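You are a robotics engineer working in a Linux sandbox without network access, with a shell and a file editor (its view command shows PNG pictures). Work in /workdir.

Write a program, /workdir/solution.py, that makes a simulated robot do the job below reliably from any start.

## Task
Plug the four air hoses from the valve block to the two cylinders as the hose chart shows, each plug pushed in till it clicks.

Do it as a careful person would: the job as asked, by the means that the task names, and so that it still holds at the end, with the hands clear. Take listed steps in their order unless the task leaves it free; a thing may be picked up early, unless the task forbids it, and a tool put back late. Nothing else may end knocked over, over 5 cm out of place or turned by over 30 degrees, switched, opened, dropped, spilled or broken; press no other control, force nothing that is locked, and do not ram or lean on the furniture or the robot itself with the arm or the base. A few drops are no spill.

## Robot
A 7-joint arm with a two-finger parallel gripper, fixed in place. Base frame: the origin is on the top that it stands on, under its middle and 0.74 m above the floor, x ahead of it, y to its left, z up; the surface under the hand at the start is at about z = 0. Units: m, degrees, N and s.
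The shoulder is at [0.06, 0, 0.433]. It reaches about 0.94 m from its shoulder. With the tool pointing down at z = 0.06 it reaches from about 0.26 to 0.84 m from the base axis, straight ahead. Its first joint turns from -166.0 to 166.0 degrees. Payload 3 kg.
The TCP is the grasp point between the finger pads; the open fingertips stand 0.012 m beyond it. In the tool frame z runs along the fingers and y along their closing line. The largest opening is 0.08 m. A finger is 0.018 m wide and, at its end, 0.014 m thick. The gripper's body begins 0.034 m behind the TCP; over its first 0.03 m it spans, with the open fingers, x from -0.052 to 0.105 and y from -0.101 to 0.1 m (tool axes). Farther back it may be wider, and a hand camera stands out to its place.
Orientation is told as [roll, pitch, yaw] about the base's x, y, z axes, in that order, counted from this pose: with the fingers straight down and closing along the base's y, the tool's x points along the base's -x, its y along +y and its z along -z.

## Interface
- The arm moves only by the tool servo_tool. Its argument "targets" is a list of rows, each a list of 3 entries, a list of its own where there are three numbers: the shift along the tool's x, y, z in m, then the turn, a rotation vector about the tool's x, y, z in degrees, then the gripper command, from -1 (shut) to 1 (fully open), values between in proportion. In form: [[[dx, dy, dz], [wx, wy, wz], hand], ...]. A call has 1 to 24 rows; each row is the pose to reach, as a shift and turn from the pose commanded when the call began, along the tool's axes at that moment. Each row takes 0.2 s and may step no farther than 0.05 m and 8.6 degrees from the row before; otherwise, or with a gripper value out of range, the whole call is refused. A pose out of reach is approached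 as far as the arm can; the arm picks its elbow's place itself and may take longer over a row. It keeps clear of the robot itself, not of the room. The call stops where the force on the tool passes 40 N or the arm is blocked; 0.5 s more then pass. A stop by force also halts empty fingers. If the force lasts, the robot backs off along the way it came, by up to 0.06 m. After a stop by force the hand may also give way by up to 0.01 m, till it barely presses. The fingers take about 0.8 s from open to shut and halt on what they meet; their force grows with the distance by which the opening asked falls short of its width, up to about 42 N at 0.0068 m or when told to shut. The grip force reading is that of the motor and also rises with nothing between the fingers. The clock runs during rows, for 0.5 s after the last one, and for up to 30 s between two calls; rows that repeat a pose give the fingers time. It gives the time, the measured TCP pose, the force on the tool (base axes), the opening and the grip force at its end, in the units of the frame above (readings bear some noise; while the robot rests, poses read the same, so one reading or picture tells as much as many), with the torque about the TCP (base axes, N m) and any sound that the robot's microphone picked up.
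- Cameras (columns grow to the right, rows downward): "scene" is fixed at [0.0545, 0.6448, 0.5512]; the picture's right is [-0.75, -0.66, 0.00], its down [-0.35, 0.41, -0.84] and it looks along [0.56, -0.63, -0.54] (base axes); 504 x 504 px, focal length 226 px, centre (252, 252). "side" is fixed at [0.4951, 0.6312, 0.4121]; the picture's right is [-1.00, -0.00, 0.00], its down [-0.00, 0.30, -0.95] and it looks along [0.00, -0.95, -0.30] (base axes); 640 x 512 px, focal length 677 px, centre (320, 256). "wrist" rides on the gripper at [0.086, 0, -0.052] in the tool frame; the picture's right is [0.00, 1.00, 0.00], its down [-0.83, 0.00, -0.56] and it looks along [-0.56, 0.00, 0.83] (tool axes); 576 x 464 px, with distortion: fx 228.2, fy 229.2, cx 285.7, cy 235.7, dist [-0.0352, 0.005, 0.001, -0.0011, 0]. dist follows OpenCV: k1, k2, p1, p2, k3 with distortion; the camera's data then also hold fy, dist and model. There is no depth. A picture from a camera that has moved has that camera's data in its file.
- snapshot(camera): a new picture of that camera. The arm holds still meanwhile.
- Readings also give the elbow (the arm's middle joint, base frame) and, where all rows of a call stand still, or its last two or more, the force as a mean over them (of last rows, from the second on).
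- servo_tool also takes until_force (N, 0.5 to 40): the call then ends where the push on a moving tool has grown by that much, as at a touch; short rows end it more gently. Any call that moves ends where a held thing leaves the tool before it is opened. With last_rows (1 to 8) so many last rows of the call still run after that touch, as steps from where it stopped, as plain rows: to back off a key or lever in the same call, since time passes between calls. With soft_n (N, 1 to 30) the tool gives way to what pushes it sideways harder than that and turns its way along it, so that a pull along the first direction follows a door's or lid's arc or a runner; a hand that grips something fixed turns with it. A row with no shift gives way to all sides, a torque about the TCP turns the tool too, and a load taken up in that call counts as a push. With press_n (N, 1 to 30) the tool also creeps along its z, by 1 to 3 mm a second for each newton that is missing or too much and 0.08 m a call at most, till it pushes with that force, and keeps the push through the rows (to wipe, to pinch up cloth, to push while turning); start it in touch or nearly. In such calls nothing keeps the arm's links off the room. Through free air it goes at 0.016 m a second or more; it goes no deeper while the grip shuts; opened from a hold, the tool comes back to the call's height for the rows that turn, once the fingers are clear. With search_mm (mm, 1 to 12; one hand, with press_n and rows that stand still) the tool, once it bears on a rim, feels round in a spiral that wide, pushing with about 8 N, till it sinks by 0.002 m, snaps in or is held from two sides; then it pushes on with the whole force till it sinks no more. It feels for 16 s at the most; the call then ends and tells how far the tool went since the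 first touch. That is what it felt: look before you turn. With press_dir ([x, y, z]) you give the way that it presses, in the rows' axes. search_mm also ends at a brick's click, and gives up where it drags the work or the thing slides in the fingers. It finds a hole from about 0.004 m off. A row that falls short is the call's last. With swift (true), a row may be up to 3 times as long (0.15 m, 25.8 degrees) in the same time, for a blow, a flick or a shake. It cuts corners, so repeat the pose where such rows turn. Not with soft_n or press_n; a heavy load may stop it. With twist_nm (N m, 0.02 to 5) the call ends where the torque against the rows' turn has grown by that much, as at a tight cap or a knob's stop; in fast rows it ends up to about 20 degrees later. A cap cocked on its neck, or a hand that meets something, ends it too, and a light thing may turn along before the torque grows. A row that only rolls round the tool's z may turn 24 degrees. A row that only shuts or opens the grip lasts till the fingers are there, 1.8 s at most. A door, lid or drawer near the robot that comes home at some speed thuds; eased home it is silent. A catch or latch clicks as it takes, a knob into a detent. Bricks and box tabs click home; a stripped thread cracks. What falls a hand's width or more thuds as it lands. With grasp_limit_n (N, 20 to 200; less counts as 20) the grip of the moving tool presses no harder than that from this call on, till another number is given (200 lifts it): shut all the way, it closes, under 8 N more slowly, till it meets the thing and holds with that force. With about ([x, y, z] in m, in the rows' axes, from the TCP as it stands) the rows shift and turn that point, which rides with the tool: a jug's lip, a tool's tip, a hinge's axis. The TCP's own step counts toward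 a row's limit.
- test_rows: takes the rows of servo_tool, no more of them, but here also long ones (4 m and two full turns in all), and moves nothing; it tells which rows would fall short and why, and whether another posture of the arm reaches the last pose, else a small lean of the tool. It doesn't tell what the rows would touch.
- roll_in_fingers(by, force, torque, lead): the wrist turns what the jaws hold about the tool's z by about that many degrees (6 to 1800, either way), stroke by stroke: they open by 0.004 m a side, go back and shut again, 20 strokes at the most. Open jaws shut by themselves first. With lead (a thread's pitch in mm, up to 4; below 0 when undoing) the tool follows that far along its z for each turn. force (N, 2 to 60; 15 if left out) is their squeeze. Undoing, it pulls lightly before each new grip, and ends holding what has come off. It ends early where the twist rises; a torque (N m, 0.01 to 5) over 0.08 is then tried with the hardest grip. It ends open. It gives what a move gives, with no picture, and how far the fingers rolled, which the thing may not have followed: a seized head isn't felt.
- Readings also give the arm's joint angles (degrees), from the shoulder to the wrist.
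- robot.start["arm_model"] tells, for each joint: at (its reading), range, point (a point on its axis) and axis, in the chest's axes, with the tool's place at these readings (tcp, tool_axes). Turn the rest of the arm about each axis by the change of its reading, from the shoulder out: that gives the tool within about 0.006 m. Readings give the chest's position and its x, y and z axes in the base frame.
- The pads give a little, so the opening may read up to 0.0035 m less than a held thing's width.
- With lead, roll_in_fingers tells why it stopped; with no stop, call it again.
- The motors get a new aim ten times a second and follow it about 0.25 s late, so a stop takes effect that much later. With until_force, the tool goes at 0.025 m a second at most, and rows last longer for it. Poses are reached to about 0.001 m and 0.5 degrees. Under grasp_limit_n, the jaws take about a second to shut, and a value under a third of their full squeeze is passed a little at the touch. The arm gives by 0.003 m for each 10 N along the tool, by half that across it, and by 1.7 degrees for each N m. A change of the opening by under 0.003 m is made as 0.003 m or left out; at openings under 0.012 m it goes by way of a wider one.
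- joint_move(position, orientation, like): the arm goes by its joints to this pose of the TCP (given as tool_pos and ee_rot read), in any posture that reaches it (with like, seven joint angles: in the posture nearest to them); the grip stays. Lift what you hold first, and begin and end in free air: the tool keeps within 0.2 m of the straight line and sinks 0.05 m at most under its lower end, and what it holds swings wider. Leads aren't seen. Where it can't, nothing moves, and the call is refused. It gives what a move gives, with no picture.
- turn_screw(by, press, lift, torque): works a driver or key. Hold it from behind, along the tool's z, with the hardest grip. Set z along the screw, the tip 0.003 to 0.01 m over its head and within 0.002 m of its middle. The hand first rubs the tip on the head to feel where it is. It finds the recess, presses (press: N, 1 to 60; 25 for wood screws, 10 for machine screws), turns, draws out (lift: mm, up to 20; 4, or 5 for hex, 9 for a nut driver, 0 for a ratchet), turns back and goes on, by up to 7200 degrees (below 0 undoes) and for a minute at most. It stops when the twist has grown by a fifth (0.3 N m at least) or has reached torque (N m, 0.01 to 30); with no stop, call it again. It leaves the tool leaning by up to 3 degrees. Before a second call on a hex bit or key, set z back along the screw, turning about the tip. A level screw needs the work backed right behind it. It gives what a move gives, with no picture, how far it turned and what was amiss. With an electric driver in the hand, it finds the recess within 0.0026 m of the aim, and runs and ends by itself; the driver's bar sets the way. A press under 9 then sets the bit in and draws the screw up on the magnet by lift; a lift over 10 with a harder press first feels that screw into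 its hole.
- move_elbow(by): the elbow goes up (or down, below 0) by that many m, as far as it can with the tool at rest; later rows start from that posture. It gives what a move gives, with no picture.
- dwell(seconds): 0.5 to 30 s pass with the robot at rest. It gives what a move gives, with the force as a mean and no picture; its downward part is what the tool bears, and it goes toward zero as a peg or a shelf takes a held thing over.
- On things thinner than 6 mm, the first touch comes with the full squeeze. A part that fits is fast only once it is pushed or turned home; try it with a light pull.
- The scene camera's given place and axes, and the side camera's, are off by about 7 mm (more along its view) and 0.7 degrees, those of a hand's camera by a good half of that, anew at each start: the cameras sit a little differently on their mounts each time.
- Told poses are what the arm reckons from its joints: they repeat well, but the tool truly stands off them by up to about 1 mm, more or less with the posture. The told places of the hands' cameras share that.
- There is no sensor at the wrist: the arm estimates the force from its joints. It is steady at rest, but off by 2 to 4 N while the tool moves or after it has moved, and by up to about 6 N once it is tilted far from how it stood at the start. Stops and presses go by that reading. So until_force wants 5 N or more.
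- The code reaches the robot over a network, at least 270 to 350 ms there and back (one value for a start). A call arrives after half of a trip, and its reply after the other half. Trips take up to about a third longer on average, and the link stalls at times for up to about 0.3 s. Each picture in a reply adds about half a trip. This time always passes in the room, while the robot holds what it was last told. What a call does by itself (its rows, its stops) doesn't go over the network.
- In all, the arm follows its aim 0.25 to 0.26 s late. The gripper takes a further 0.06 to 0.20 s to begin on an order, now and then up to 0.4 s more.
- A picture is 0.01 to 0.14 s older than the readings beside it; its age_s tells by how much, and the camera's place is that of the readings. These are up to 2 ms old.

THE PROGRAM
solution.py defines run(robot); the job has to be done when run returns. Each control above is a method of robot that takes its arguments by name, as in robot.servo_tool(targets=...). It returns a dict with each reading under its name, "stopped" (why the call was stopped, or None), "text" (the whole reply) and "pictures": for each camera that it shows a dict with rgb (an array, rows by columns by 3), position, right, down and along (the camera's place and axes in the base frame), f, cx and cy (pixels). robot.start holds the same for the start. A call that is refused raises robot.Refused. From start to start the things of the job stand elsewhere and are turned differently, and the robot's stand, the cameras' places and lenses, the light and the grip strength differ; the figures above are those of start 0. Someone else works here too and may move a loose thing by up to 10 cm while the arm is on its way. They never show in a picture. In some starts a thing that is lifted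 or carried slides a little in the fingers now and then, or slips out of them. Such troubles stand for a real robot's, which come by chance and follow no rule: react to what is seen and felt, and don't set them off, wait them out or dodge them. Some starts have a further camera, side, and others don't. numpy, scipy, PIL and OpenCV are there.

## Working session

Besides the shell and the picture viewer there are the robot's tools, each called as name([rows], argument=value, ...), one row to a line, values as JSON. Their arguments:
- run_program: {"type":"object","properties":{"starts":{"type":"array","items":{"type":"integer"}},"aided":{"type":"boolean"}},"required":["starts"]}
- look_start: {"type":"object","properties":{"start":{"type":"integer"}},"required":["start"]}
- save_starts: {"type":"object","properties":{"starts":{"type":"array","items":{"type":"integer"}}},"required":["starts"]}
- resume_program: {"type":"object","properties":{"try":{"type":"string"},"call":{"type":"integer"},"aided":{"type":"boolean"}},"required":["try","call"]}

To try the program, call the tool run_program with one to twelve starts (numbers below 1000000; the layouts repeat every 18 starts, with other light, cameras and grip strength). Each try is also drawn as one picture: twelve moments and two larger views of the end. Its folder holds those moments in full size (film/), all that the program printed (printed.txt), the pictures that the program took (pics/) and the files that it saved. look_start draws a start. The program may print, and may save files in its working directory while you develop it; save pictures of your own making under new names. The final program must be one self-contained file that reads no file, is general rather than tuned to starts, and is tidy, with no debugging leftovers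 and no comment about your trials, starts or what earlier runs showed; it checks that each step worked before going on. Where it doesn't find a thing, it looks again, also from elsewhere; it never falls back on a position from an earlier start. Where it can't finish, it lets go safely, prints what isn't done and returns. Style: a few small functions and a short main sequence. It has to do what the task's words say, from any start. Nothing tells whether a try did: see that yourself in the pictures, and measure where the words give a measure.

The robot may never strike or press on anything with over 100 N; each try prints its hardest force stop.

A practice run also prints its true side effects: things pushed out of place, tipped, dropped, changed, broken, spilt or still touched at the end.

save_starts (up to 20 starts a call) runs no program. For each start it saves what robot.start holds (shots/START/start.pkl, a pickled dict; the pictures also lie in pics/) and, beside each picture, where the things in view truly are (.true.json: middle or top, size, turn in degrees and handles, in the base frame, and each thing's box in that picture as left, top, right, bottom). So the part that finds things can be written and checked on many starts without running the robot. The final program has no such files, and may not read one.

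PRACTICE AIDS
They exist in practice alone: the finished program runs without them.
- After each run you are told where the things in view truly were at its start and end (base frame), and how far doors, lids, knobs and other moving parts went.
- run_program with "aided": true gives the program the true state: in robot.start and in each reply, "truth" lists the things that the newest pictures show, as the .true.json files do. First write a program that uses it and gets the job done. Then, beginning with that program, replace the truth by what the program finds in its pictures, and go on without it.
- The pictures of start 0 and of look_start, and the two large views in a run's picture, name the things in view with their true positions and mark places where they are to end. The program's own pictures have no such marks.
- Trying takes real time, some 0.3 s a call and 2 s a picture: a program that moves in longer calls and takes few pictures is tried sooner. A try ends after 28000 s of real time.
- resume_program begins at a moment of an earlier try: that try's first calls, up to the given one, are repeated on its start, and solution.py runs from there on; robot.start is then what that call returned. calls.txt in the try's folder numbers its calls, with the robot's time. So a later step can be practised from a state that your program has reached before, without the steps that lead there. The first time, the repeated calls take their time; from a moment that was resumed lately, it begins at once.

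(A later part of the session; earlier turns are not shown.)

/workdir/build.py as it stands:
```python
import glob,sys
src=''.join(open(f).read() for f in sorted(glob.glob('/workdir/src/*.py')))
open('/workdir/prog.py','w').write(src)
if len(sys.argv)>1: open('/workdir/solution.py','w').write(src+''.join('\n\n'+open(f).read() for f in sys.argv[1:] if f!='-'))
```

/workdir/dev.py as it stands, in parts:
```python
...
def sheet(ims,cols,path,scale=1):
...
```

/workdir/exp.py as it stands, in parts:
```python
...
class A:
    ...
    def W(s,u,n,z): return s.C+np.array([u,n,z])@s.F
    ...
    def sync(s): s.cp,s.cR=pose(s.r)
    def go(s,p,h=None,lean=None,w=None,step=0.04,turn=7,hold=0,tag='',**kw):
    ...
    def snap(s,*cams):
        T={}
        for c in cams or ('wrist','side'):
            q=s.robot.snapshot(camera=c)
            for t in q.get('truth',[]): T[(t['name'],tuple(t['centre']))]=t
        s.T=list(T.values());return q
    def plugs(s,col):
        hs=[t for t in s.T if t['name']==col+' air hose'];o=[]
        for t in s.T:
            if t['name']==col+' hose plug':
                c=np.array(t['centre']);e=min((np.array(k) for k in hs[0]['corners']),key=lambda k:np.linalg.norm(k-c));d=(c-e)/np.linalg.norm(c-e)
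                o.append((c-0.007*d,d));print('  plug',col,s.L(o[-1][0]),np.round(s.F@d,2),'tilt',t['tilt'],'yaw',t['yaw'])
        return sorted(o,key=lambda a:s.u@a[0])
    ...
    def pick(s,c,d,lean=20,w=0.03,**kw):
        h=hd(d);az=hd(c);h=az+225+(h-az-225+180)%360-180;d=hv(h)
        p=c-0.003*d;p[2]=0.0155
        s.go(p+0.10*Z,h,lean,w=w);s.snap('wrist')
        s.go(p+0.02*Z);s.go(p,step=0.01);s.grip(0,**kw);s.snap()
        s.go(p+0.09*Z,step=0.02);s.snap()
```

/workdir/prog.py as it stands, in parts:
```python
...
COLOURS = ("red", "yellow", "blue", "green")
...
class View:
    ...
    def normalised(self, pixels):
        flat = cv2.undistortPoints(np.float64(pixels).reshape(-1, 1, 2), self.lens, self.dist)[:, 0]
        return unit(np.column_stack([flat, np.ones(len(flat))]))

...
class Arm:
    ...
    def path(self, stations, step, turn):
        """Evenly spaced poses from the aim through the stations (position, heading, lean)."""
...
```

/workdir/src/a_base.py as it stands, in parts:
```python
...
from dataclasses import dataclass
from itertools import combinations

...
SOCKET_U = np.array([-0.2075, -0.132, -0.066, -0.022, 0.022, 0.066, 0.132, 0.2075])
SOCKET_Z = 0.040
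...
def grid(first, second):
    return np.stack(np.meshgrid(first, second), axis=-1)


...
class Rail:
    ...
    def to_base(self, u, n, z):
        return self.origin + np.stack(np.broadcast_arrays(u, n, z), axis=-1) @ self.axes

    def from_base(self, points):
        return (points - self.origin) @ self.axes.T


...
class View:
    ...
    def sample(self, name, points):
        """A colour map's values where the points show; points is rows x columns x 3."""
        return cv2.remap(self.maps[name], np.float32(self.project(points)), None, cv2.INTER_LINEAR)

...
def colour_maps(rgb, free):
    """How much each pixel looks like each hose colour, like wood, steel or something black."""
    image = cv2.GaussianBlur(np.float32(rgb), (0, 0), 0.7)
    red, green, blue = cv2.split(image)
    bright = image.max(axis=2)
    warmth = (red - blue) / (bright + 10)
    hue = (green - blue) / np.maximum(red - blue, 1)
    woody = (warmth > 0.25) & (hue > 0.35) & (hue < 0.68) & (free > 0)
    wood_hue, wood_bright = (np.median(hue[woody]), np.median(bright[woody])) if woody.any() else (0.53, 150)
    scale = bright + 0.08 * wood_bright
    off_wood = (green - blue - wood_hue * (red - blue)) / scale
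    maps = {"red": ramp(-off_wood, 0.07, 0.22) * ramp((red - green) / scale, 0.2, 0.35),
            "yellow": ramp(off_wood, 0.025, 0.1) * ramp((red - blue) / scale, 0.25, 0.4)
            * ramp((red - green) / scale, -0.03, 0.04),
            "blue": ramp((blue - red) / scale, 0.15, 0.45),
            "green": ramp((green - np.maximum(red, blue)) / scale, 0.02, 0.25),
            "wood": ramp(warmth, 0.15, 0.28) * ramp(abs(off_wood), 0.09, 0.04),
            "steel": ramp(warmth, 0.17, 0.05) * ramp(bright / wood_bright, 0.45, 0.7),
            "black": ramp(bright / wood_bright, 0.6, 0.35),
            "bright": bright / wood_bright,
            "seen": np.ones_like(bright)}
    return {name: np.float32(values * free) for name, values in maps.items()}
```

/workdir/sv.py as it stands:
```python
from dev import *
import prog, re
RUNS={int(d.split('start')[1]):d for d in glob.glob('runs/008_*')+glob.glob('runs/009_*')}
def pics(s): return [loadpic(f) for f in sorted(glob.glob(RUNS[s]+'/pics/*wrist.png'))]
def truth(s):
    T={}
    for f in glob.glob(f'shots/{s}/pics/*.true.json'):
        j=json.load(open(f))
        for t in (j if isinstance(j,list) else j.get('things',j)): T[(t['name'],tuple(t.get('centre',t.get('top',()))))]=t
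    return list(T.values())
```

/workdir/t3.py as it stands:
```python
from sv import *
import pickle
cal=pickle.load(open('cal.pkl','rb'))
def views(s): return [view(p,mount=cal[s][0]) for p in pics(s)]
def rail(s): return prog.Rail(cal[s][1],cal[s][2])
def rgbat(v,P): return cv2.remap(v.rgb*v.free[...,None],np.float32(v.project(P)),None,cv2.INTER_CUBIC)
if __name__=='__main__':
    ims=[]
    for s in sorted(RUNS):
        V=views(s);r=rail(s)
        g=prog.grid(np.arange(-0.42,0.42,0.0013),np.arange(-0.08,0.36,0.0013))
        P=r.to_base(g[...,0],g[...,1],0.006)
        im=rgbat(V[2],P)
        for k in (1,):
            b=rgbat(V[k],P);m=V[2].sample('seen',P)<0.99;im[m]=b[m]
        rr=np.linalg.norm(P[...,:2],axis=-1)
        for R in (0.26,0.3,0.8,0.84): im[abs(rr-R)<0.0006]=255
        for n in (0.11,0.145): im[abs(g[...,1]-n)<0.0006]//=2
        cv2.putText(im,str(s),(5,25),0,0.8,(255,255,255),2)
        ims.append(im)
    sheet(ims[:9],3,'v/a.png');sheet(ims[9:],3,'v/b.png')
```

View /workdir/v/a.png

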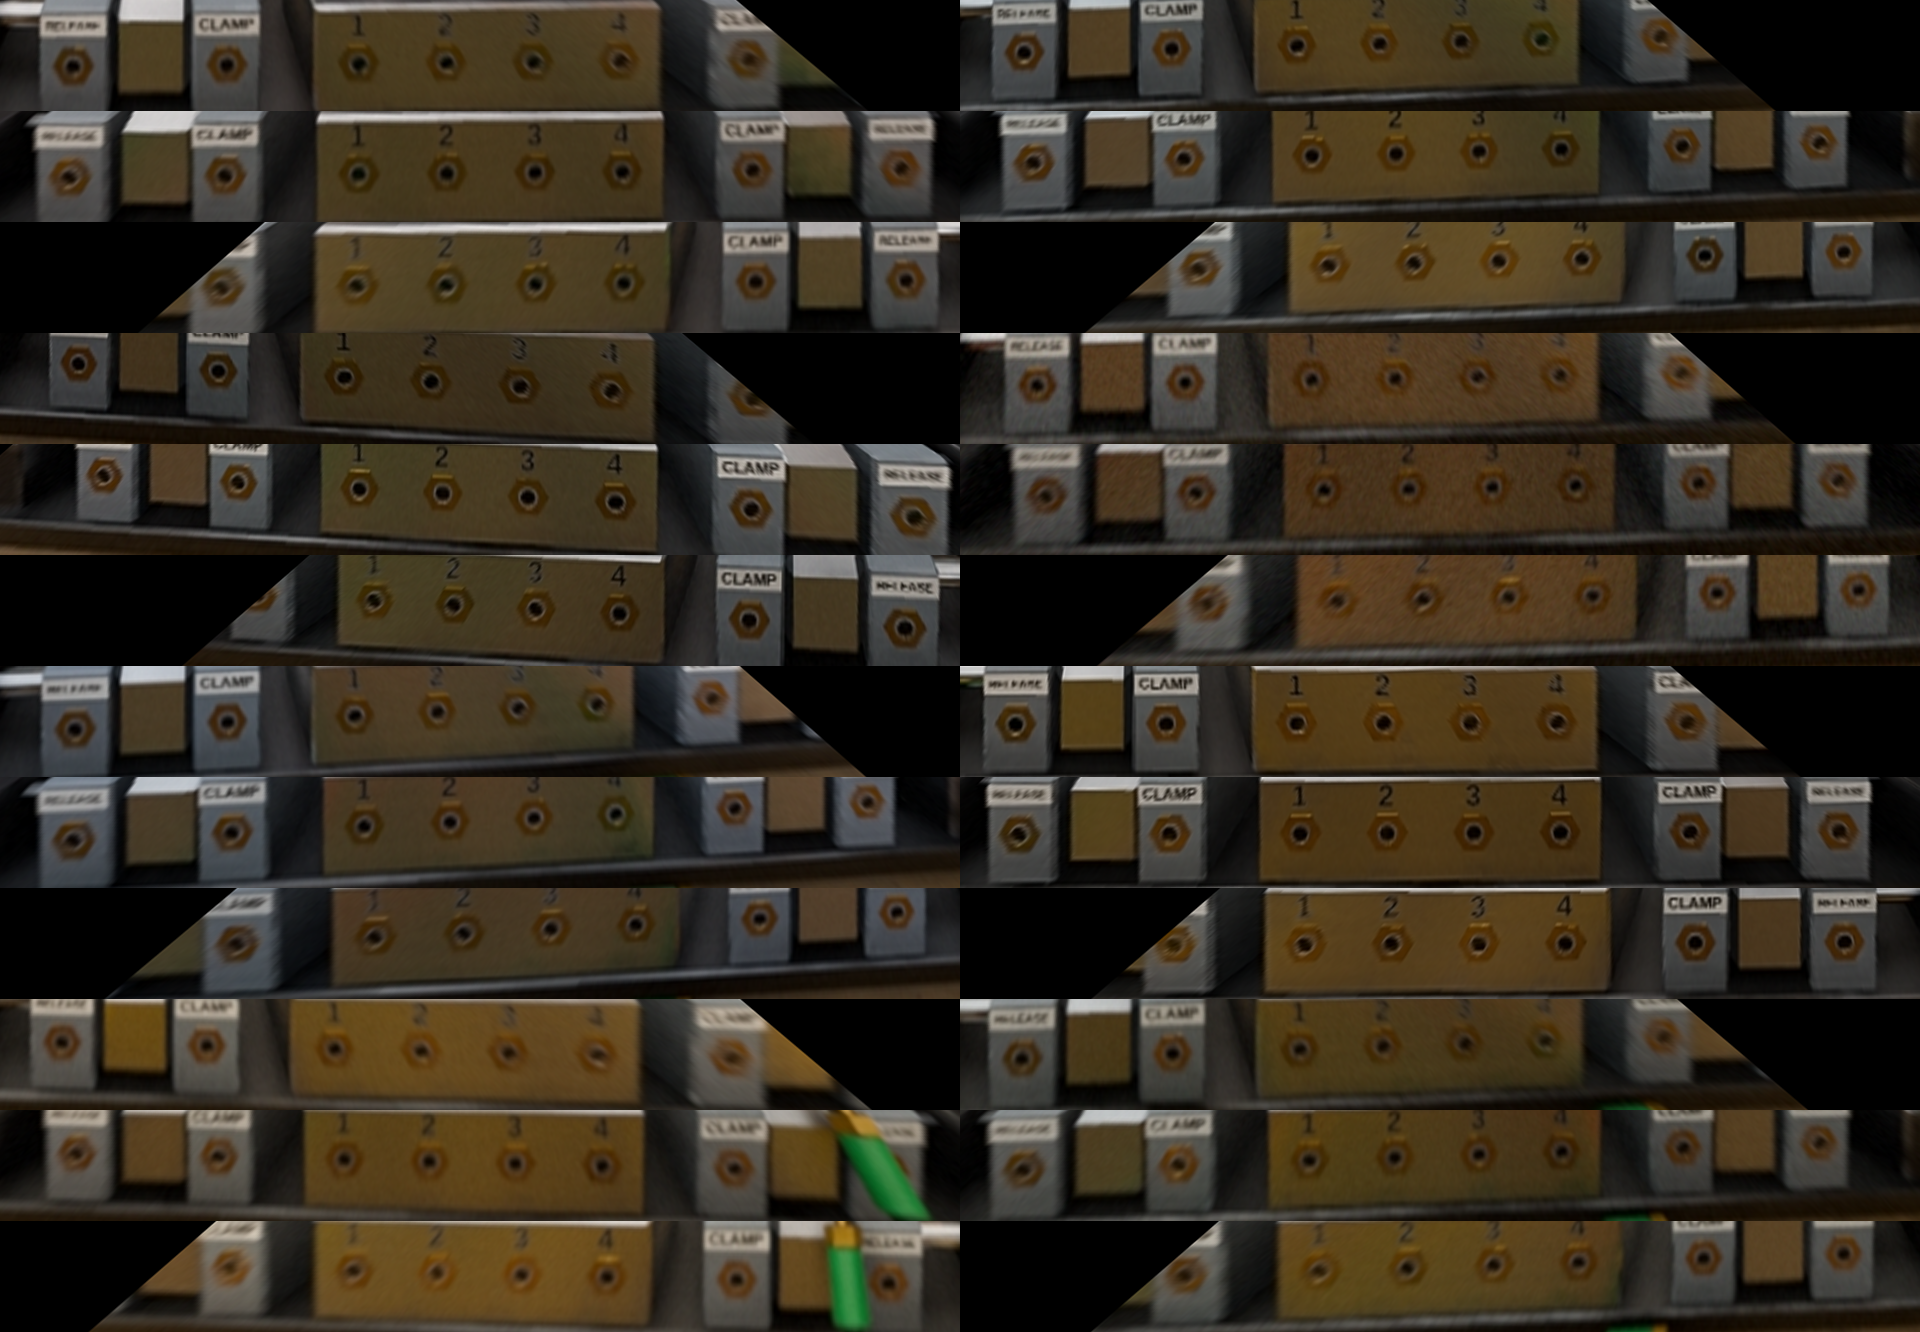

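```bash
cd /workdir && python3 - <<'E'
s=open('src/a_base.py').read()
s=s.replace('''            "bright": bright / wood_bright,
''','''            "brass": warmth,
            "bright": bright / wood_bright,
''')
open('src/a_base.py','w').write(s)
E
cat > src/e_sockets.py <<'E'


def socket_match(views, rail, shifts, spokes):
    """For each shift (u, n, z) of the rail: how well dark holes in brass rings show at its sockets."""
    angles = np.arange(spokes) * 2 * np.pi / spokes
    circle = np.stack([np.cos(angles), 0 * angles, np.sin(angles)], axis=-1)
    total, weight = 0, 1e-6
    for view, u in product(views, SOCKET_U):
        if abs(rail.from_base(view.place)[0] - u) < 0.2:
            def ring(name, *radii):
                marks = np.concatenate([[u, 0, SOCKET_Z] + radius * circle for radius in radii])
                return view.sample(name, rail.origin + (shifts[:, None] + marks) @ rail.axes).mean(axis=1)
            total += ring("brass", 0.0062, 0.0075) - ring("brass", 0.0035, 0.011)
            total += ring("bright", 0.004, 0.006) - ring("bright", 0.001, 0.002)
            weight += 1
    return total / weight


def fit_sockets(views, rail):
    """The rail's pose from close views of its sockets, and how well they match."""
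    for span, step, turns, spokes in ((0.021, 0.0015, np.arange(-4, 4.1, 0.4), 6),
                                      (0.003, 0.0003, np.arange(-0.6, 0.61, 0.1), 12)):
        steps = np.arange(-span, span + step / 2, step)
        shifts = np.column_stack([grid(steps, steps).reshape(-1, 2), np.zeros(len(steps) ** 2)])
        turned = [Rail(rail.origin, rail.facing + turn) for turn in turns]
        scores = np.array([socket_match(views, candidate, shifts, spokes) for candidate in turned])
        turn, shift = np.unravel_index(scores.argmax(), scores.shape)
        rail = Rail(turned[turn].to_base(*shifts[shift]), turned[turn].facing)
    return rail, scores.max()
E
sed -i 's/^from itertools import combinations/from itertools import combinations, product/' src/a_base.py; python3 build.py
cat > t5.py <<'E'
from t3 import *
import time
out={};ims=[]
for s in sorted(RUNS):
    V=views(s);t=time.time();r,sc=prog.fit_sockets(V[4:7],rail(s));t=time.time()-t
    out[s]=(cal[s][0],r.origin,r.facing)
    st=np.arange(-0.004,0.0041,0.0004);sh=np.stack(np.meshgrid(st,st,st),-1).reshape(-1,3)
    b=sh[prog.socket_match(V[4:7],r,sh,12).argmax()]
    print(s,'%.1fs'%t,np.round(r.origin,4),round(r.facing,2),round(sc,2),np.round(rail(s).from_base(r.origin)*1000,1),'free z',np.round(b*1000,1))
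    g=prog.grid(np.arange(-0.24,0.24,0.0005),np.arange(0.06,0.02,-0.0005))
    P=r.to_base(g[...,0],0,g[...,1])
    im=np.hstack([rgbat(V[4],P)[:,:300],rgbat(V[5],P)[:,300:660],rgbat(V[6],P)[:,660:]]);im=cv2.convertScaleAbs(im,alpha=1.6)
    for u in prog.SOCKET_U: cv2.circle(im,(int(round((u+0.24)/0.0005)),40),1,(0,255,255),-1)
    ims.append(im)
sheet(ims,2,'v/a.png')
pickle.dump(out,open('cal2.pkl','wb'))
E
python3 t5.py
```

```text
1 1.2s [ 0.4252 -0.353   0.    ] 44.9 0.53 [5.1 0.6 0. ] free z [ 0.  -0.8 -1.2]
2 1.2s [ 0.4237 -0.3537  0.    ] 44.87 0.4 [-3.3 -2.4  0. ] free z [0.  0.4 0.4]
3 1.3s [ 0.3895 -0.3171  0.    ] 44.8 0.68 [ 2.2 -3.5  0. ] free z [ 0.  -0.4 -0.4]
4 1.3s [ 0.3537 -0.3532  0.    ] 44.92 0.69 [-1.9 -6.6  0. ] free z [0. 0. 0.]
5 1.4s [ 0.3538 -0.3533  0.    ] 44.95 0.62 [ 5.7 -7.7  0. ] free z [0. 0. 0.]
6 1.3s [ 0.3544 -0.3533  0.    ] 45.03 0.6 [ 5.  -4.3  0. ] free z [0. 0. 0.]
7 1.3s [ 0.3897 -0.3183  0.    ] 45.0 0.53 [4.2 2.1 0. ] free z [0. 0. 0.]
8 1.2s [ 0.4256 -0.3533  0.    ] 45.06 0.45 [-4.1 -3.4  0. ] free z [ 0.  -0.4 -0.4]
9 1.3s [ 0.4245 -0.3543  0.    ] 44.99 0.59 [ 5.3 -2.3  0. ] free z [0.  0.4 0.8]
10 1.2s [ 0.4248 -0.2818  0.    ] 45.11 0.63 [-1.4 -7.8  0. ] free z [ 0.  -0.8 -0.8]
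11 1.3s [ 0.4942 -0.354   0.    ] 44.96 0.31 [-3.3  0.6  0. ] free z [0. 0. 0.]
12 1.2s [ 0.3896 -0.3179  0.    ] 45.08 0.55 [ 5. -7.  0.] free z [ 0.  -0.4 -0.4]
13 1.2s [0.5    0.0517 0.    ] 90.07 0.67 [-4.8 -1.8  0. ] free z [0. 0. 0.]
14 1.3s [ 0.4602 -0.2476  0.    ] 44.94 0.61 [-1.2 -1.5  0. ] free z [0. 0. 0.]
15 1.2s [ 0.4242 -0.3537  0.    ] 45.07 0.62 [4.8 2.1 0. ] free z [0.  0.  0.4]
16 1.2s [0.5004 0.001  0.    ] 89.98 0.49 [-1.7 -6.3  0. ] free z [ 0.  -0.4 -0.8]
17 1.2s [ 0.3889 -0.3891  0.    ] 44.96 0.63 [ 2.2 -1.7  0. ] free z [0.  0.4 0.4]
19 1.2s [ 0.4255 -0.3537  0.    ] 45.06 0.62 [2.7 2.1 0. ] free z [0. 0. 0.]
```

View /workdir/v/a.png

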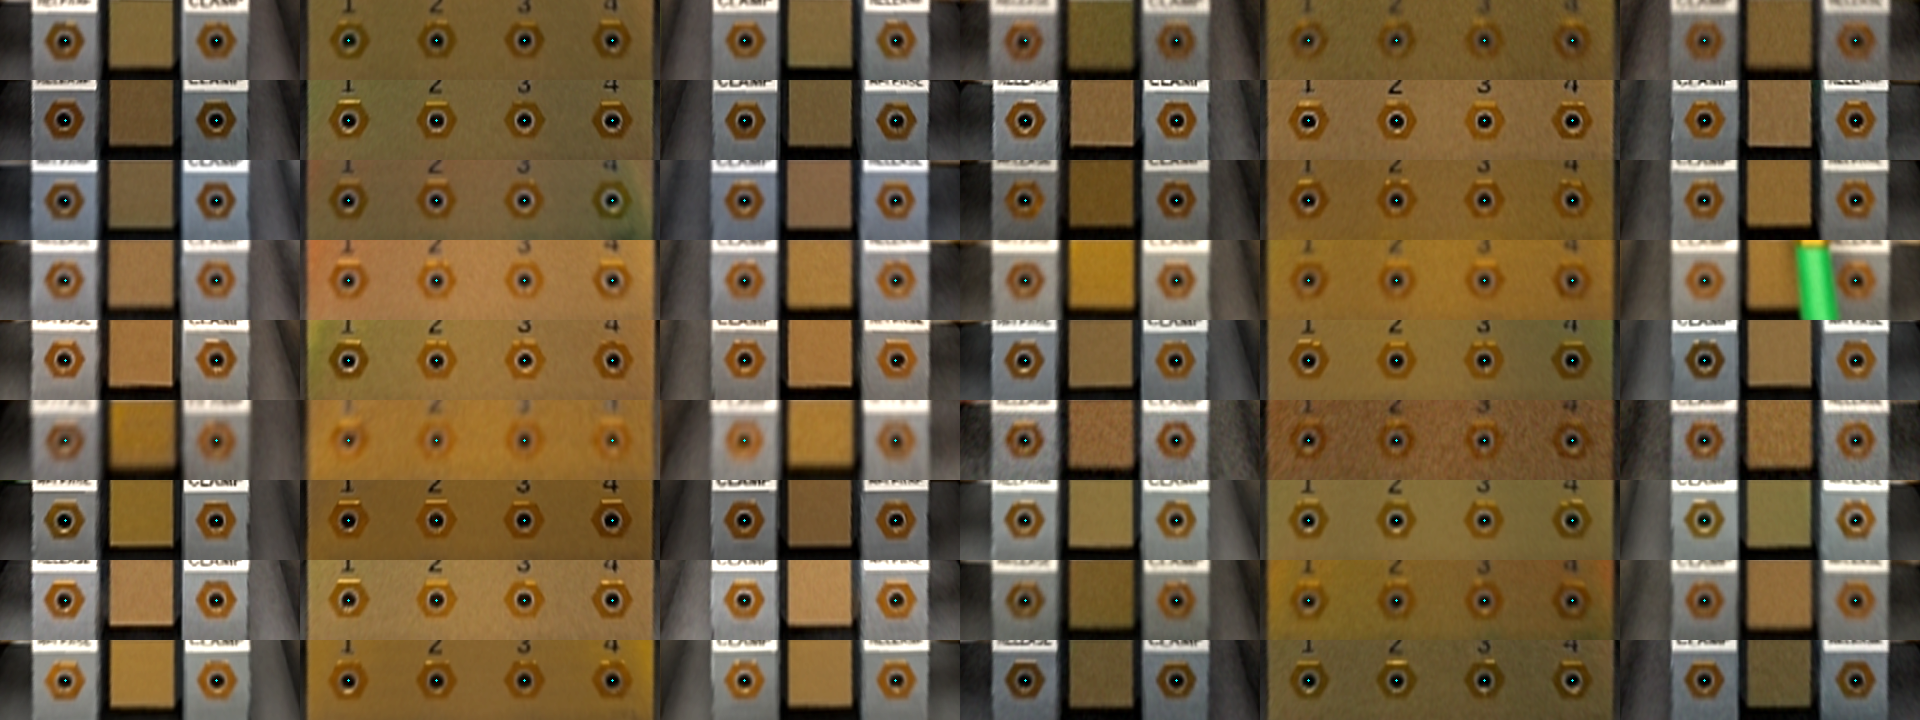

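```bash
cd /workdir && cp cal2.pkl cal.pkl && cat > t6.py <<'E'
from t3 import *
ims=[]
for s in sorted(RUNS):
    v=views(s)[3]
    c=sum(v.maps[k][...,None]*np.array(x) for k,x in (('red',(255,0,0)),('yellow',(255,255,0)),('blue',(0,90,255)),('green',(0,255,0))))
    ims.append(np.vstack([v.rgb[20:240,60:520],np.uint8(np.clip(c,0,255))[60:200,60:520]]))
sheet(ims[:16],4,'v/a.png')
E
python3 t6.py
```

```text
(no output)
```

View /workdir/v/a.png

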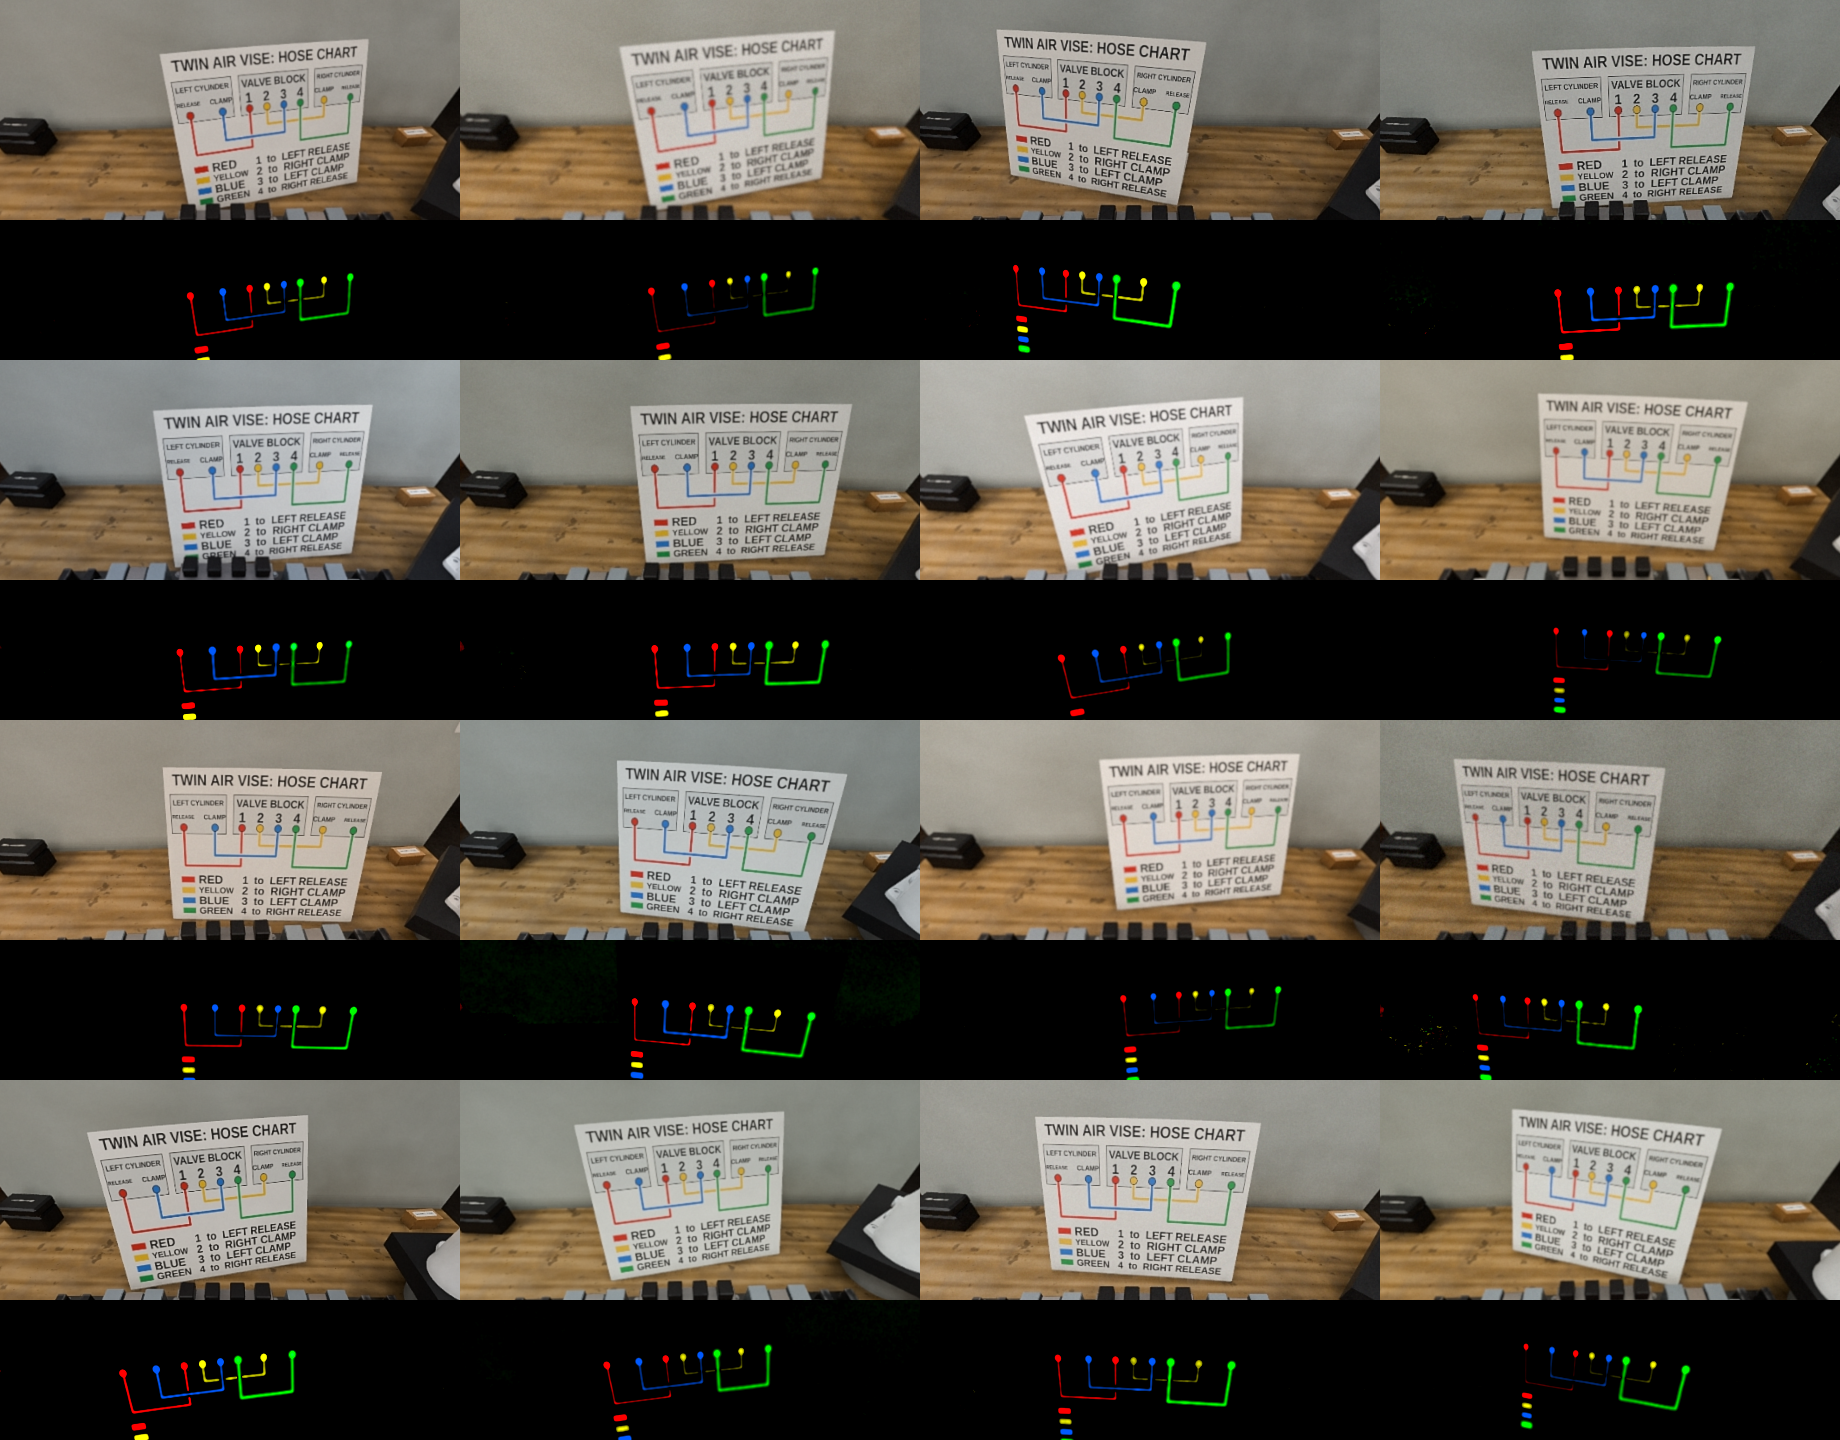

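```bash
cd /workdir && cat > solution.py <<'E'
import sys;sys.path.insert(0,'/workdir')
from exp import *
def run(robot):
    a=A(robot,[0.38947,-0.31789,0],45)
    a.go(a.W(0,0.2,0.34),180,0);a.go(a.W(0,0.2,0.3),225,30);a.snap('wrist')
    c,d=a.plugs('red')[1]
    a.pick(c,d);u=-0.066
    a.go(a.W(u,0.10,0.10),225,20,step=0.02)
    a.go(a.W(u,0.042,0.048),step=0.02);a.snap('wrist');a.plugs('red')
    for du,dz in [(0,0),(1.5,0),(0,-1.5),(0,1.5),(-2.5,0),(0,3),(-4,-3),(0,6)]:
        print('=====',du,dz)
        p=lambda n:a.W(u+du/1000,n,0.048+dz/1000)
        a.go(p(0.038),step=0.01)
        r=a.go(p(0.013),step=0.002,until_force=28,tag='push')
        if 'snap' not in str(r.get('heard')):
            a.go(p(0.036),step=0.01)
            t=time.time()
            r=a.go(p(0.036),hold=3,press_n=28,search_mm=8,press_dir=list(a.cR.T@-a.n),tag='search');print(r['text'][:600],time.time()-t)
        a.sync();a.go(a.p()+0.025*a.n,step=0.002,tag='pull')
        a.go(a.W(u,0.042,0.048));a.snap('wrist');a.plugs('red')
E
```

```text
(no output)
```

run_program(starts=[0], aided=true)

```text
start 0: the program ran to its end; ended at 151 s after 68 calls; force stops 0; side effects: av red hose b is still touched; picture: runs/010_start0/film.png
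truly, at the start (base frame, m): blue air hose middle [0.507, -0.298, 0.003]; blue hose plug middle [0.688, -0.429, 0.008], turned -37.0 degrees; blue hose plug middle [0.347, -0.143, 0.008], turned -61.0 degrees; red air hose middle [0.539, -0.138, 0.003]; red hose plug middle [0.685, -0.307, 0.008], turned -53.0 degrees; red hose plug middle [0.392, 0.032, 0.008], turned -58.0 degrees; green air hose middle [0.423, -0.157, 0.003]; green hose plug middle [0.582, -0.314, 0.008], turned -64.0 degrees; green hose plug middle [0.256, -0.009, 0.008], turned -36.0 degrees; yellow air hose middle [0.44, -0.278, 0.003]; yellow hose plug middle [0.618, -0.415, 0.008], turned -51.0 degrees; yellow hose plug middle [0.262, -0.142, 0.008], turned -45.0 degrees; hose chart middle [0.257, -0.529, 0.133], turned 135.0 degrees
truly, at the end (base frame, m): blue air hose middle [0.507, -0.298, 0.003]; blue hose plug middle [0.688, -0.429, 0.008], turned -37.0 degrees; blue hose plug middle [0.347, -0.143, 0.008], turned -61.0 degrees; red air hose middle [0.614, -0.255, 0.012]; red hose plug middle [0.723, -0.369, 0.008], turned -147.0 degrees; red hose plug middle [0.46, -0.341, 0.04], turned -25.0 degrees; green air hose middle [0.423, -0.157, 0.003]; green hose plug middle [0.582, -0.314, 0.008], turned -64.0 degrees; green hose plug middle [0.256, -0.009, 0.008], turned -36.0 degrees; yellow air hose middle [0.44, -0.278, 0.003]; yellow hose plug middle [0.618, -0.415, 0.008], turned -51.0 degrees; yellow hose plug middle [0.262, -0.142, 0.008], turned -45.0 degrees; hose chart middle [0.257, -0.529, 0.133], turned 135.0 degrees
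.4] 0.3 125.1 [-65.4  42.5  47.6] [0.3, 20.0, 45.3] F [ 1.6 -0.8 -3.3] w 0.0171 41.6 q [-37, 43, -1, 119, -46, 28, -41]  
  plug red [-267.   204.7    8. ] [-0.71 -0.71  0.  ] tilt 90 yaw -146.0
  plug red [-65.   40.5  39.7] [ 0.03 -1.    0.04] tilt 92 yaw -5.0
===== 0 6
 e[ 0.1 -0.  -0.2] 0.3 126.7 [-65.9  38.   53.8] [0.2, 20.0, 45.3] F [ 1.5 -1.3 -3.8] w 0.0171 42.1 q [-38, 42, 0, 120, -45, 28, -41]  
push e[ 0.1 20.1  0.7] 0.5 130.0 [-65.9  33.1  54.7] [0.1, 19.7, 45.4] F [ 1.6 -2.1 -3.6] w 0.0171 41.7 q [-38, 42, -1, 120, -46, 27, -42] stopped in row 12: the force on the tool changed by as much as was asked; the commanded pose now lies on the row's line, as far along as the tool got {'stopped in row 12': "the force on the tool changed by as much as was asked; the commanded pose now lies on the row's line, as far along as the tool got"}
 e[-0.4  0.4 -0.6] 0.7 131.1 [-66.4  36.4  53.4] [0.1, 20.5, 44.6] F [-0.5 -2.2 -3.2] w 0.0171 41.9 q [-37, 42, -1, 120, -45, 28, -41]  
search e[  0.2 -17.2  -6.3] 1.3 145.8 [-65.8  18.8  47.7] [-0.2, 18.7, 45.2] F [ 1.1  0.8 -0.8] w 0.0171 41.8 q [-39, 43, -2, 120, -46, 25, -43] stopped in row 4: it sank and bears again, or is held from two sides; the commanded pose is now the measured one {'the tool went since the first touch': [-0.01, -0.0103, -0.0057], 'heard': 'snap', 'stopped in row 4': 'it sank and bears again, or is held from two sides; the commanded pose is now the measured one'}
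time: 145.8
tool_pos: [0.4493, -0.3511, 0.0477]
ee_rot: [-0.2, 18.7, 45.2]
wrist_force: [-0.2, 1.3, -0.8]
mean force: [3.84, 5.25, -2.3]
torque: [0.01, -0.05, -0.07]
width: 0.0171
grip_force: 41.8
joint angles: [-39.1, 42.9, -1.9, 120.5, -45.6, 24.7, -42.7]
elbow: [0.272, -0.176, 0.609]
joints allow a turn about the tool's z of: [230.0, -180.0]
the tool went since the first touch: [-0.01, -0.0103, -0.0057]
chest position: [-0.0002, 0.0, 0.4331]
chest axes: [[1.0, -0.0001, 0.0], [0.0001, 1.0, 0.0], [0.0, 0.0, 1.0]]
heard: snap
stopped in row 4: it sank and bears again, or is held from two sides 33.63803434371948
pull e[-0.1  0.   0.1] 0.1 149.4 [-65.9  43.9  47.8] [0.0, 19.9, 45.1] F [ 1.4 -2.3 -2.9] w 0.0171 41.8 q [-36, 43, -1, 119, -45, 27, -41]  {'heard': 'pop'}
 e[-0.4 -0.1 -0.5] 0.2 150.4 [-66.4  41.9  47.5] [0.1, 19.9, 45.1] F [ 1.4 -2.7 -2. ] w 0.0171 41.5 q [-37, 43, -1, 119, -45, 27, -41]  
  plug red [-267.   204.7    8. ] [-0.71 -0.71  0.  ] tilt 90 yaw -147.0
  plug red [-66.2  40.5  40. ] [-0. -1.  0.] tilt 91 yaw -25.0
```

```bash
cd /workdir && grep -E "^(=====|push|search|pull|  plug)" runs/010_start0/printed.txt | cut -c1-330 | sed 's/; the commanded pose.*{/ {/; s/q \[[^]]*\]//' | cut -c1-260
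```

```text
  plug red [-194.3  217.1    8. ] [-1.   -0.06  0.  ] tilt 90 yaw -53.0
  plug red [238.6 248.6   8. ] [1.   0.09 0.  ] tilt 90 yaw -58.0
  plug red [-265.6  204.7    8. ] [-0.71 -0.71  0.  ] tilt 90 yaw -161.0
  plug red [-66.2  39.1  41. ] [-0. -1.  0.] tilt 90 yaw -43.0
===== 0 0
push e[0.2 7.9 0.3] 0.6 31.1 [-65.8  20.9  48.3] [0.1, 19.6, 45.4] F [ 2.7 15.8 -4.8] w 0.0171 42.4   {'heard': 'snap'}
pull e[-0.7 -8.2 -0.2] 0.5 34.6 [-66.5  37.8  48.1] [-0.3, 20.2, 44.6] F [ 2.1 -0.9 -3.6] w 0.0171 41.6   {'heard': 'pop'}
  plug red [-266.3  205.4    8. ] [-0.71 -0.71  0.  ] tilt 90 yaw -153.0
  plug red [-66.2  30.6  40. ] [-0. -1.  0.] tilt 90 yaw -113.0
===== 1.5 0
push e[-1.1  7.5  0.3] 0.6 40.9 [-65.6  20.5  48.3] [-0.2, 19.5, 45.3] F [-0.9 30.1 -7.8] w 0.0171 42.0   {'heard': 'snap'}
pull e[ -0.4 -22.8  -1.4] 1.4 44.4 [-66.   22.7  46.9] [-0.2, 21.2, 44.2] F [ -4.  -13.6  -2.1] w 0.0171 42.0   
  plug red [-266.3  205.4    8. ] [-0.71 -0.71  0.  ] tilt 90 yaw -157.0
  plug red [-66.2  19.3  39.7] [ 0.   -1.    0.04] tilt 91 yaw 33.0
===== 0 -1.5
push e[0.1 7.7 1.3] 0.5 50.0 [-65.9  20.7  47.8] [-0.4, 20.3, 44.6] F [-1.4  0.   0.7] w 0.0171 42.4  stopped in row 11: the force on the tool changed by as much as was asked {'stopped in row 11': "the force on the tool 
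search e[  0.2 -15.5   0.8] 1.8 55.1 [-65.8  20.5  47.3] [0.4, 18.2, 45.3] F [-1.6  1.5 -1.4] w 0.0171 41.9  stopped in row 4: it sank and bears again, or is held from two sides {'the tool went since the first touch': [-0.0085, -0.0084, 0.0015], 'heard'
pull e[-0.3 -0.4 -0.1] 0.1 58.5 [-66.1  45.1  47.2] [0.1, 20.0, 45.1] F [ 2.6 -5.3 -2.5] w 0.0171 42.0   {'heard': 'pop'}
  plug red [-267.   204.7    8. ] [-0.71 -0.71  0.  ] tilt 90 yaw -148.0
  plug red [-66.2  39.1  40.7] [-0.   -1.    0.04] tilt 93 yaw 21.0
===== 0 1.5
push e[ 0.7 21.2  0.1] 0.6 64.3 [-65.3  34.2  49.6] [-0.1, 19.5, 45.2] F [ 2.2  0.2 -2.1] w 0.0171 42.0  stopped in row 11: the force on the tool changed by as much as was asked {'stopped in row 11': "the force on the to
search e[  0.1 -15.8  -2. ] 1.6 69.8 [-65.9  20.2  47.5] [0.0, 18.4, 45.1] F [ 0.4  1.1 -2.7] w 0.0171 42.0  stopped in row 4: it sank and bears again, or is held from two sides {'the tool went since the first touch': [-0.0105, -0.0095, -0.0017], 'heard
pull e[-0.1  0.  -0.5] 0.4 73.3 [-66.1  45.3  47. ] [0.3, 20.2, 44.9] F [ 2.5 -2.5 -2. ] w 0.0171 41.9   {'heard': 'pop'}
  plug red [-267.   204.7    8. ] [-0.71 -0.71  0.  ] tilt 90 yaw -147.0
  plug red [-65.5  38.4  39.7] [-0.   -1.    0.04] tilt 93 yaw 14.0
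===== -2.5 0
push e[ 0.7 21.   0.2] 0.8 79.2 [-67.8  34.   48.2] [0.2, 19.5, 45.7] F [ 1.3 -0.8 -1.3] w 0.0171 41.8  stopped in row 12: the force on the tool changed by as much as was asked {'stopped in row 12': "the force on the too
search e[  2.6 -16.3  -0.7] 1.6 86.3 [-65.9  19.7  47.3] [-0.2, 18.4, 45.0] F [ 2.1 -1.1 -2.4] w 0.0171 42.3  stopped in row 4: it sank and bears again, or is held from two sides {'the tool went since the first touch': [-0.0123, -0.0081, -0.0004], 'hear
pull e[ 0.8  0.4 -0.1] 0.3 89.8 [-65.1  45.1  47.2] [-0.1, 20.0, 45.2] F [ 2.5 -1.9 -2.2] w 0.0171 42.2   {'heard': 'pop'}
  plug red [-267.   204.7    8. ] [-0.71 -0.71  0.  ] tilt 90 yaw -147.0
  plug red [-66.4  39.1  40.7] [ 0.03 -1.    0.04] tilt 92 yaw 10.0
===== 0 3
push e[ 0.1 21.   0.4] 0.5 95.8 [-65.9  34.   51.4] [-0.4, 19.7, 45.1] F [ 0.6 -0.6 -3.6] w 0.0171 41.9  stopped in row 12: the force on the tool changed by as much as was asked {'stopped in row 12': "the force on the to
search e[  0.4 -16.8  -3. ] 2.1 103.4 [-65.6  19.2  48. ] [-0.4, 18.0, 45.2] F [ 1.1 -0.4 -0.9] w 0.0171 42.3  stopped in row 4: it sank and bears again, or is held from two sides {'the tool went since the first touch': [-0.0101, -0.0103, -0.0031], 'he
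pull e[ 0.2  0.1 -0.6] 0.4 106.8 [-65.4  44.3  47.4] [-0.2, 19.7, 45.0] F [ 1.5 -2.5 -3.9] w 0.0171 41.6   {'heard': 'pop'}
  plug red [-267.   204.7    8. ] [-0.71 -0.71  0.  ] tilt 90 yaw -149.0
  plug red [-66.2  39.1  40.7] [-0.   -1.    0.04] tilt 92 yaw -5.0
===== -4 -3
push e[ 0.  20.5  1.1] 0.6 113.0 [-70.   33.5  46.1] [-0.3, 19.5, 45.1] F [ 2.6  0.6 -3.9] w 0.0171 41.9  stopped in row 12: the force on the tool changed by as much as was asked {'stopped in row 12': "the force on the 
search e[  4.1 -16.9   2.3] 1.8 120.5 [-65.9  19.1  47.3] [0.0, 18.2, 45.2] F [ 1.4 -0.  -1.7] w 0.0171 42.0  stopped in row 4: it sank and bears again, or is held from two sides {'the tool went since the first touch': [-0.0129, -0.0074, 0.0031], 'hear
pull e[ 0.3  0.6 -0.6] 0.3 124.0 [-65.6  44.7  46.7] [0.3, 20.0, 45.3] F [ 1.3 -2.1 -3. ] w 0.0171 41.5   {'heard': 'pop'}
  plug red [-267.   204.7    8. ] [-0.71 -0.71  0.  ] tilt 90 yaw -146.0
  plug red [-65.   40.5  39.7] [ 0.03 -1.    0.04] tilt 92 yaw -5.0
===== 0 6
push e[ 0.1 20.1  0.7] 0.5 130.0 [-65.9  33.1  54.7] [0.1, 19.7, 45.4] F [ 1.6 -2.1 -3.6] w 0.0171 41.7  stopped in row 12: the force on the tool changed by as much as was asked {'stopped in row 12': "the force on the t
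search e[  0.2 -17.2  -6.3] 1.3 145.8 [-65.8  18.8  47.7] [-0.2, 18.7, 45.2] F [ 1.1  0.8 -0.8] w 0.0171 41.8  stopped in row 4: it sank and bears again, or is held from two sides {'the tool went since the first touch': [-0.01, -0.0103, -0.0057], 'hear
pull e[-0.1  0.   0.1] 0.1 149.4 [-65.9  43.9  47.8] [0.0, 19.9, 45.1] F [ 1.4 -2.3 -2.9] w 0.0171 41.8   {'heard': 'pop'}
  plug red [-267.   204.7    8. ] [-0.71 -0.71  0.  ] tilt 90 yaw -147.0
  plug red [-66.2  40.5  40. ] [-0. -1.  0.] tilt 91 yaw -25.0
```

```bash
cd /workdir && cat >> src/e_sockets.py <<'E'


def peaks(image, count, radius, least):
    """The (column, row) of the highest local maxima."""
    top = (image == cv2.dilate(image, np.ones((2 * radius + 1,) * 2))) & (image > least)
    found = []
    for spot in np.argwhere(top)[np.argsort(-image[top])][:, ::-1]:
        if len(found) < count and all(abs(spot - other).max() > radius for other in found):
            found.append(spot)
    return found


def read_chart(view):
    """The sockets' colours from left to right, from the chart's row of eight dots; None if unclear."""
    on_card = cv2.blur(view.maps["steel"], (21, 21)) > 0.4
    dots = [(colour, spot) for colour in COLOURS
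            for spot in peaks(cv2.GaussianBlur(view.maps[colour], (0, 0), 2) * on_card, 6, 8, 0.12)]
    if len(dots) < 8:
        return None
    rays = view.normalised([spot for _, spot in dots])
    for i, j in combinations(range(len(dots)), 2):
        in_line = np.flatnonzero(abs(rays @ np.cross(rays[i], rays[j])) < 0.012 * np.linalg.norm(rays[i] - rays[j]))
        row = [dots[k][0] for k in sorted(in_line, key=lambda k: rays[k, 0])]
        if len(row) == 8 and set(row[2:6]) == set(row[:2] + row[6:]) == set(COLOURS):
            return row
    return None
E
python3 build.py; python3 -c "
from t3 import *
for s in sorted(RUNS): print(s,[''.join(c[0] for c in prog.read_chart(v) or '-') for v in views(s)])
"
cat > t7.py <<'E'
from t3 import *
ims=[]
for s in (1,2,3,5,8,11,12,16,17):
    v=views(s)[8 if s%2 else 9]
    c=sum(v.maps[k][...,None]*np.array(x) for k,x in (('red',(255,0,0)),('yellow',(255,255,0)),('blue',(0,90,255)),('green',(0,255,0)),('black',(70,70,70))))
    ims.append(np.vstack([v.rgb[50:310],np.uint8(np.clip(c,0,255))[50:310]]))
sheet(ims,3,'v/a.png')
E
python3 t7.py
```

```text
1 ['-', '-', '-', 'rbrybgyg', '-', '-', '-', '-', '-', '-', '-']
2 ['-', '-', '-', 'rbrybgyg', '-', '-', '-', '-', '-', '-', '-']
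3 ['-', '-', '-', 'rbrybgyg', '-', '-', '-', '-', '-', '-', '-']
4 ['-', '-', '-', 'rbrybgyg', '-', '-', '-', '-', '-', '-', '-']
5 ['-', '-', '-', 'rbrybgyg', '-', '-', '-', '-', '-', '-', '-']
6 ['-', '-', '-', 'rbrybgyg', '-', '-', '-', '-', '-', '-', '-']
7 ['-', '-', '-', 'rbrybgyg', '-', '-', '-', '-', '-', '-', '-']
8 ['-', '-', '-', 'rbrybgyg', '-', '-', '-', '-', '-', '-', '-']
9 ['-', '-', '-', 'rbrybgyg', '-', '-', '-', '-', '-', '-', '-']
10 ['-', '-', '-', 'rbrybgyg', '-', '-', '-', '-', '-', '-', '-']
11 ['-', '-', '-', 'rbrybgyg', '-', '-', '-', '-', '-', '-', '-']
12 ['-', '-', '-', 'rbrybgyg', '-', '-', '-', '-', '-', '-', '-']
13 ['-', '-', '-', 'rbrybgyg', '-', '-', '-', '-', '-', '-', '-']
14 ['-', '-', '-', 'rbrybgyg', '-', '-', '-', '-', '-', '-', '-']
15 ['-', '-', '-', 'rbrybgyg', '-', '-', '-', '-', '-', '-', '-']
16 ['-', '-', '-', 'rbrybgyg', '-', '-', '-', '-', '-', '-', '-']
17 ['-', '-', '-', 'rbrybgyg', '-', '-', '-', '-', '-', '-', '-']
19 ['-', '-', '-', 'rbrybgyg', '-', '-', '-', '-', '-', '-', '-']
```

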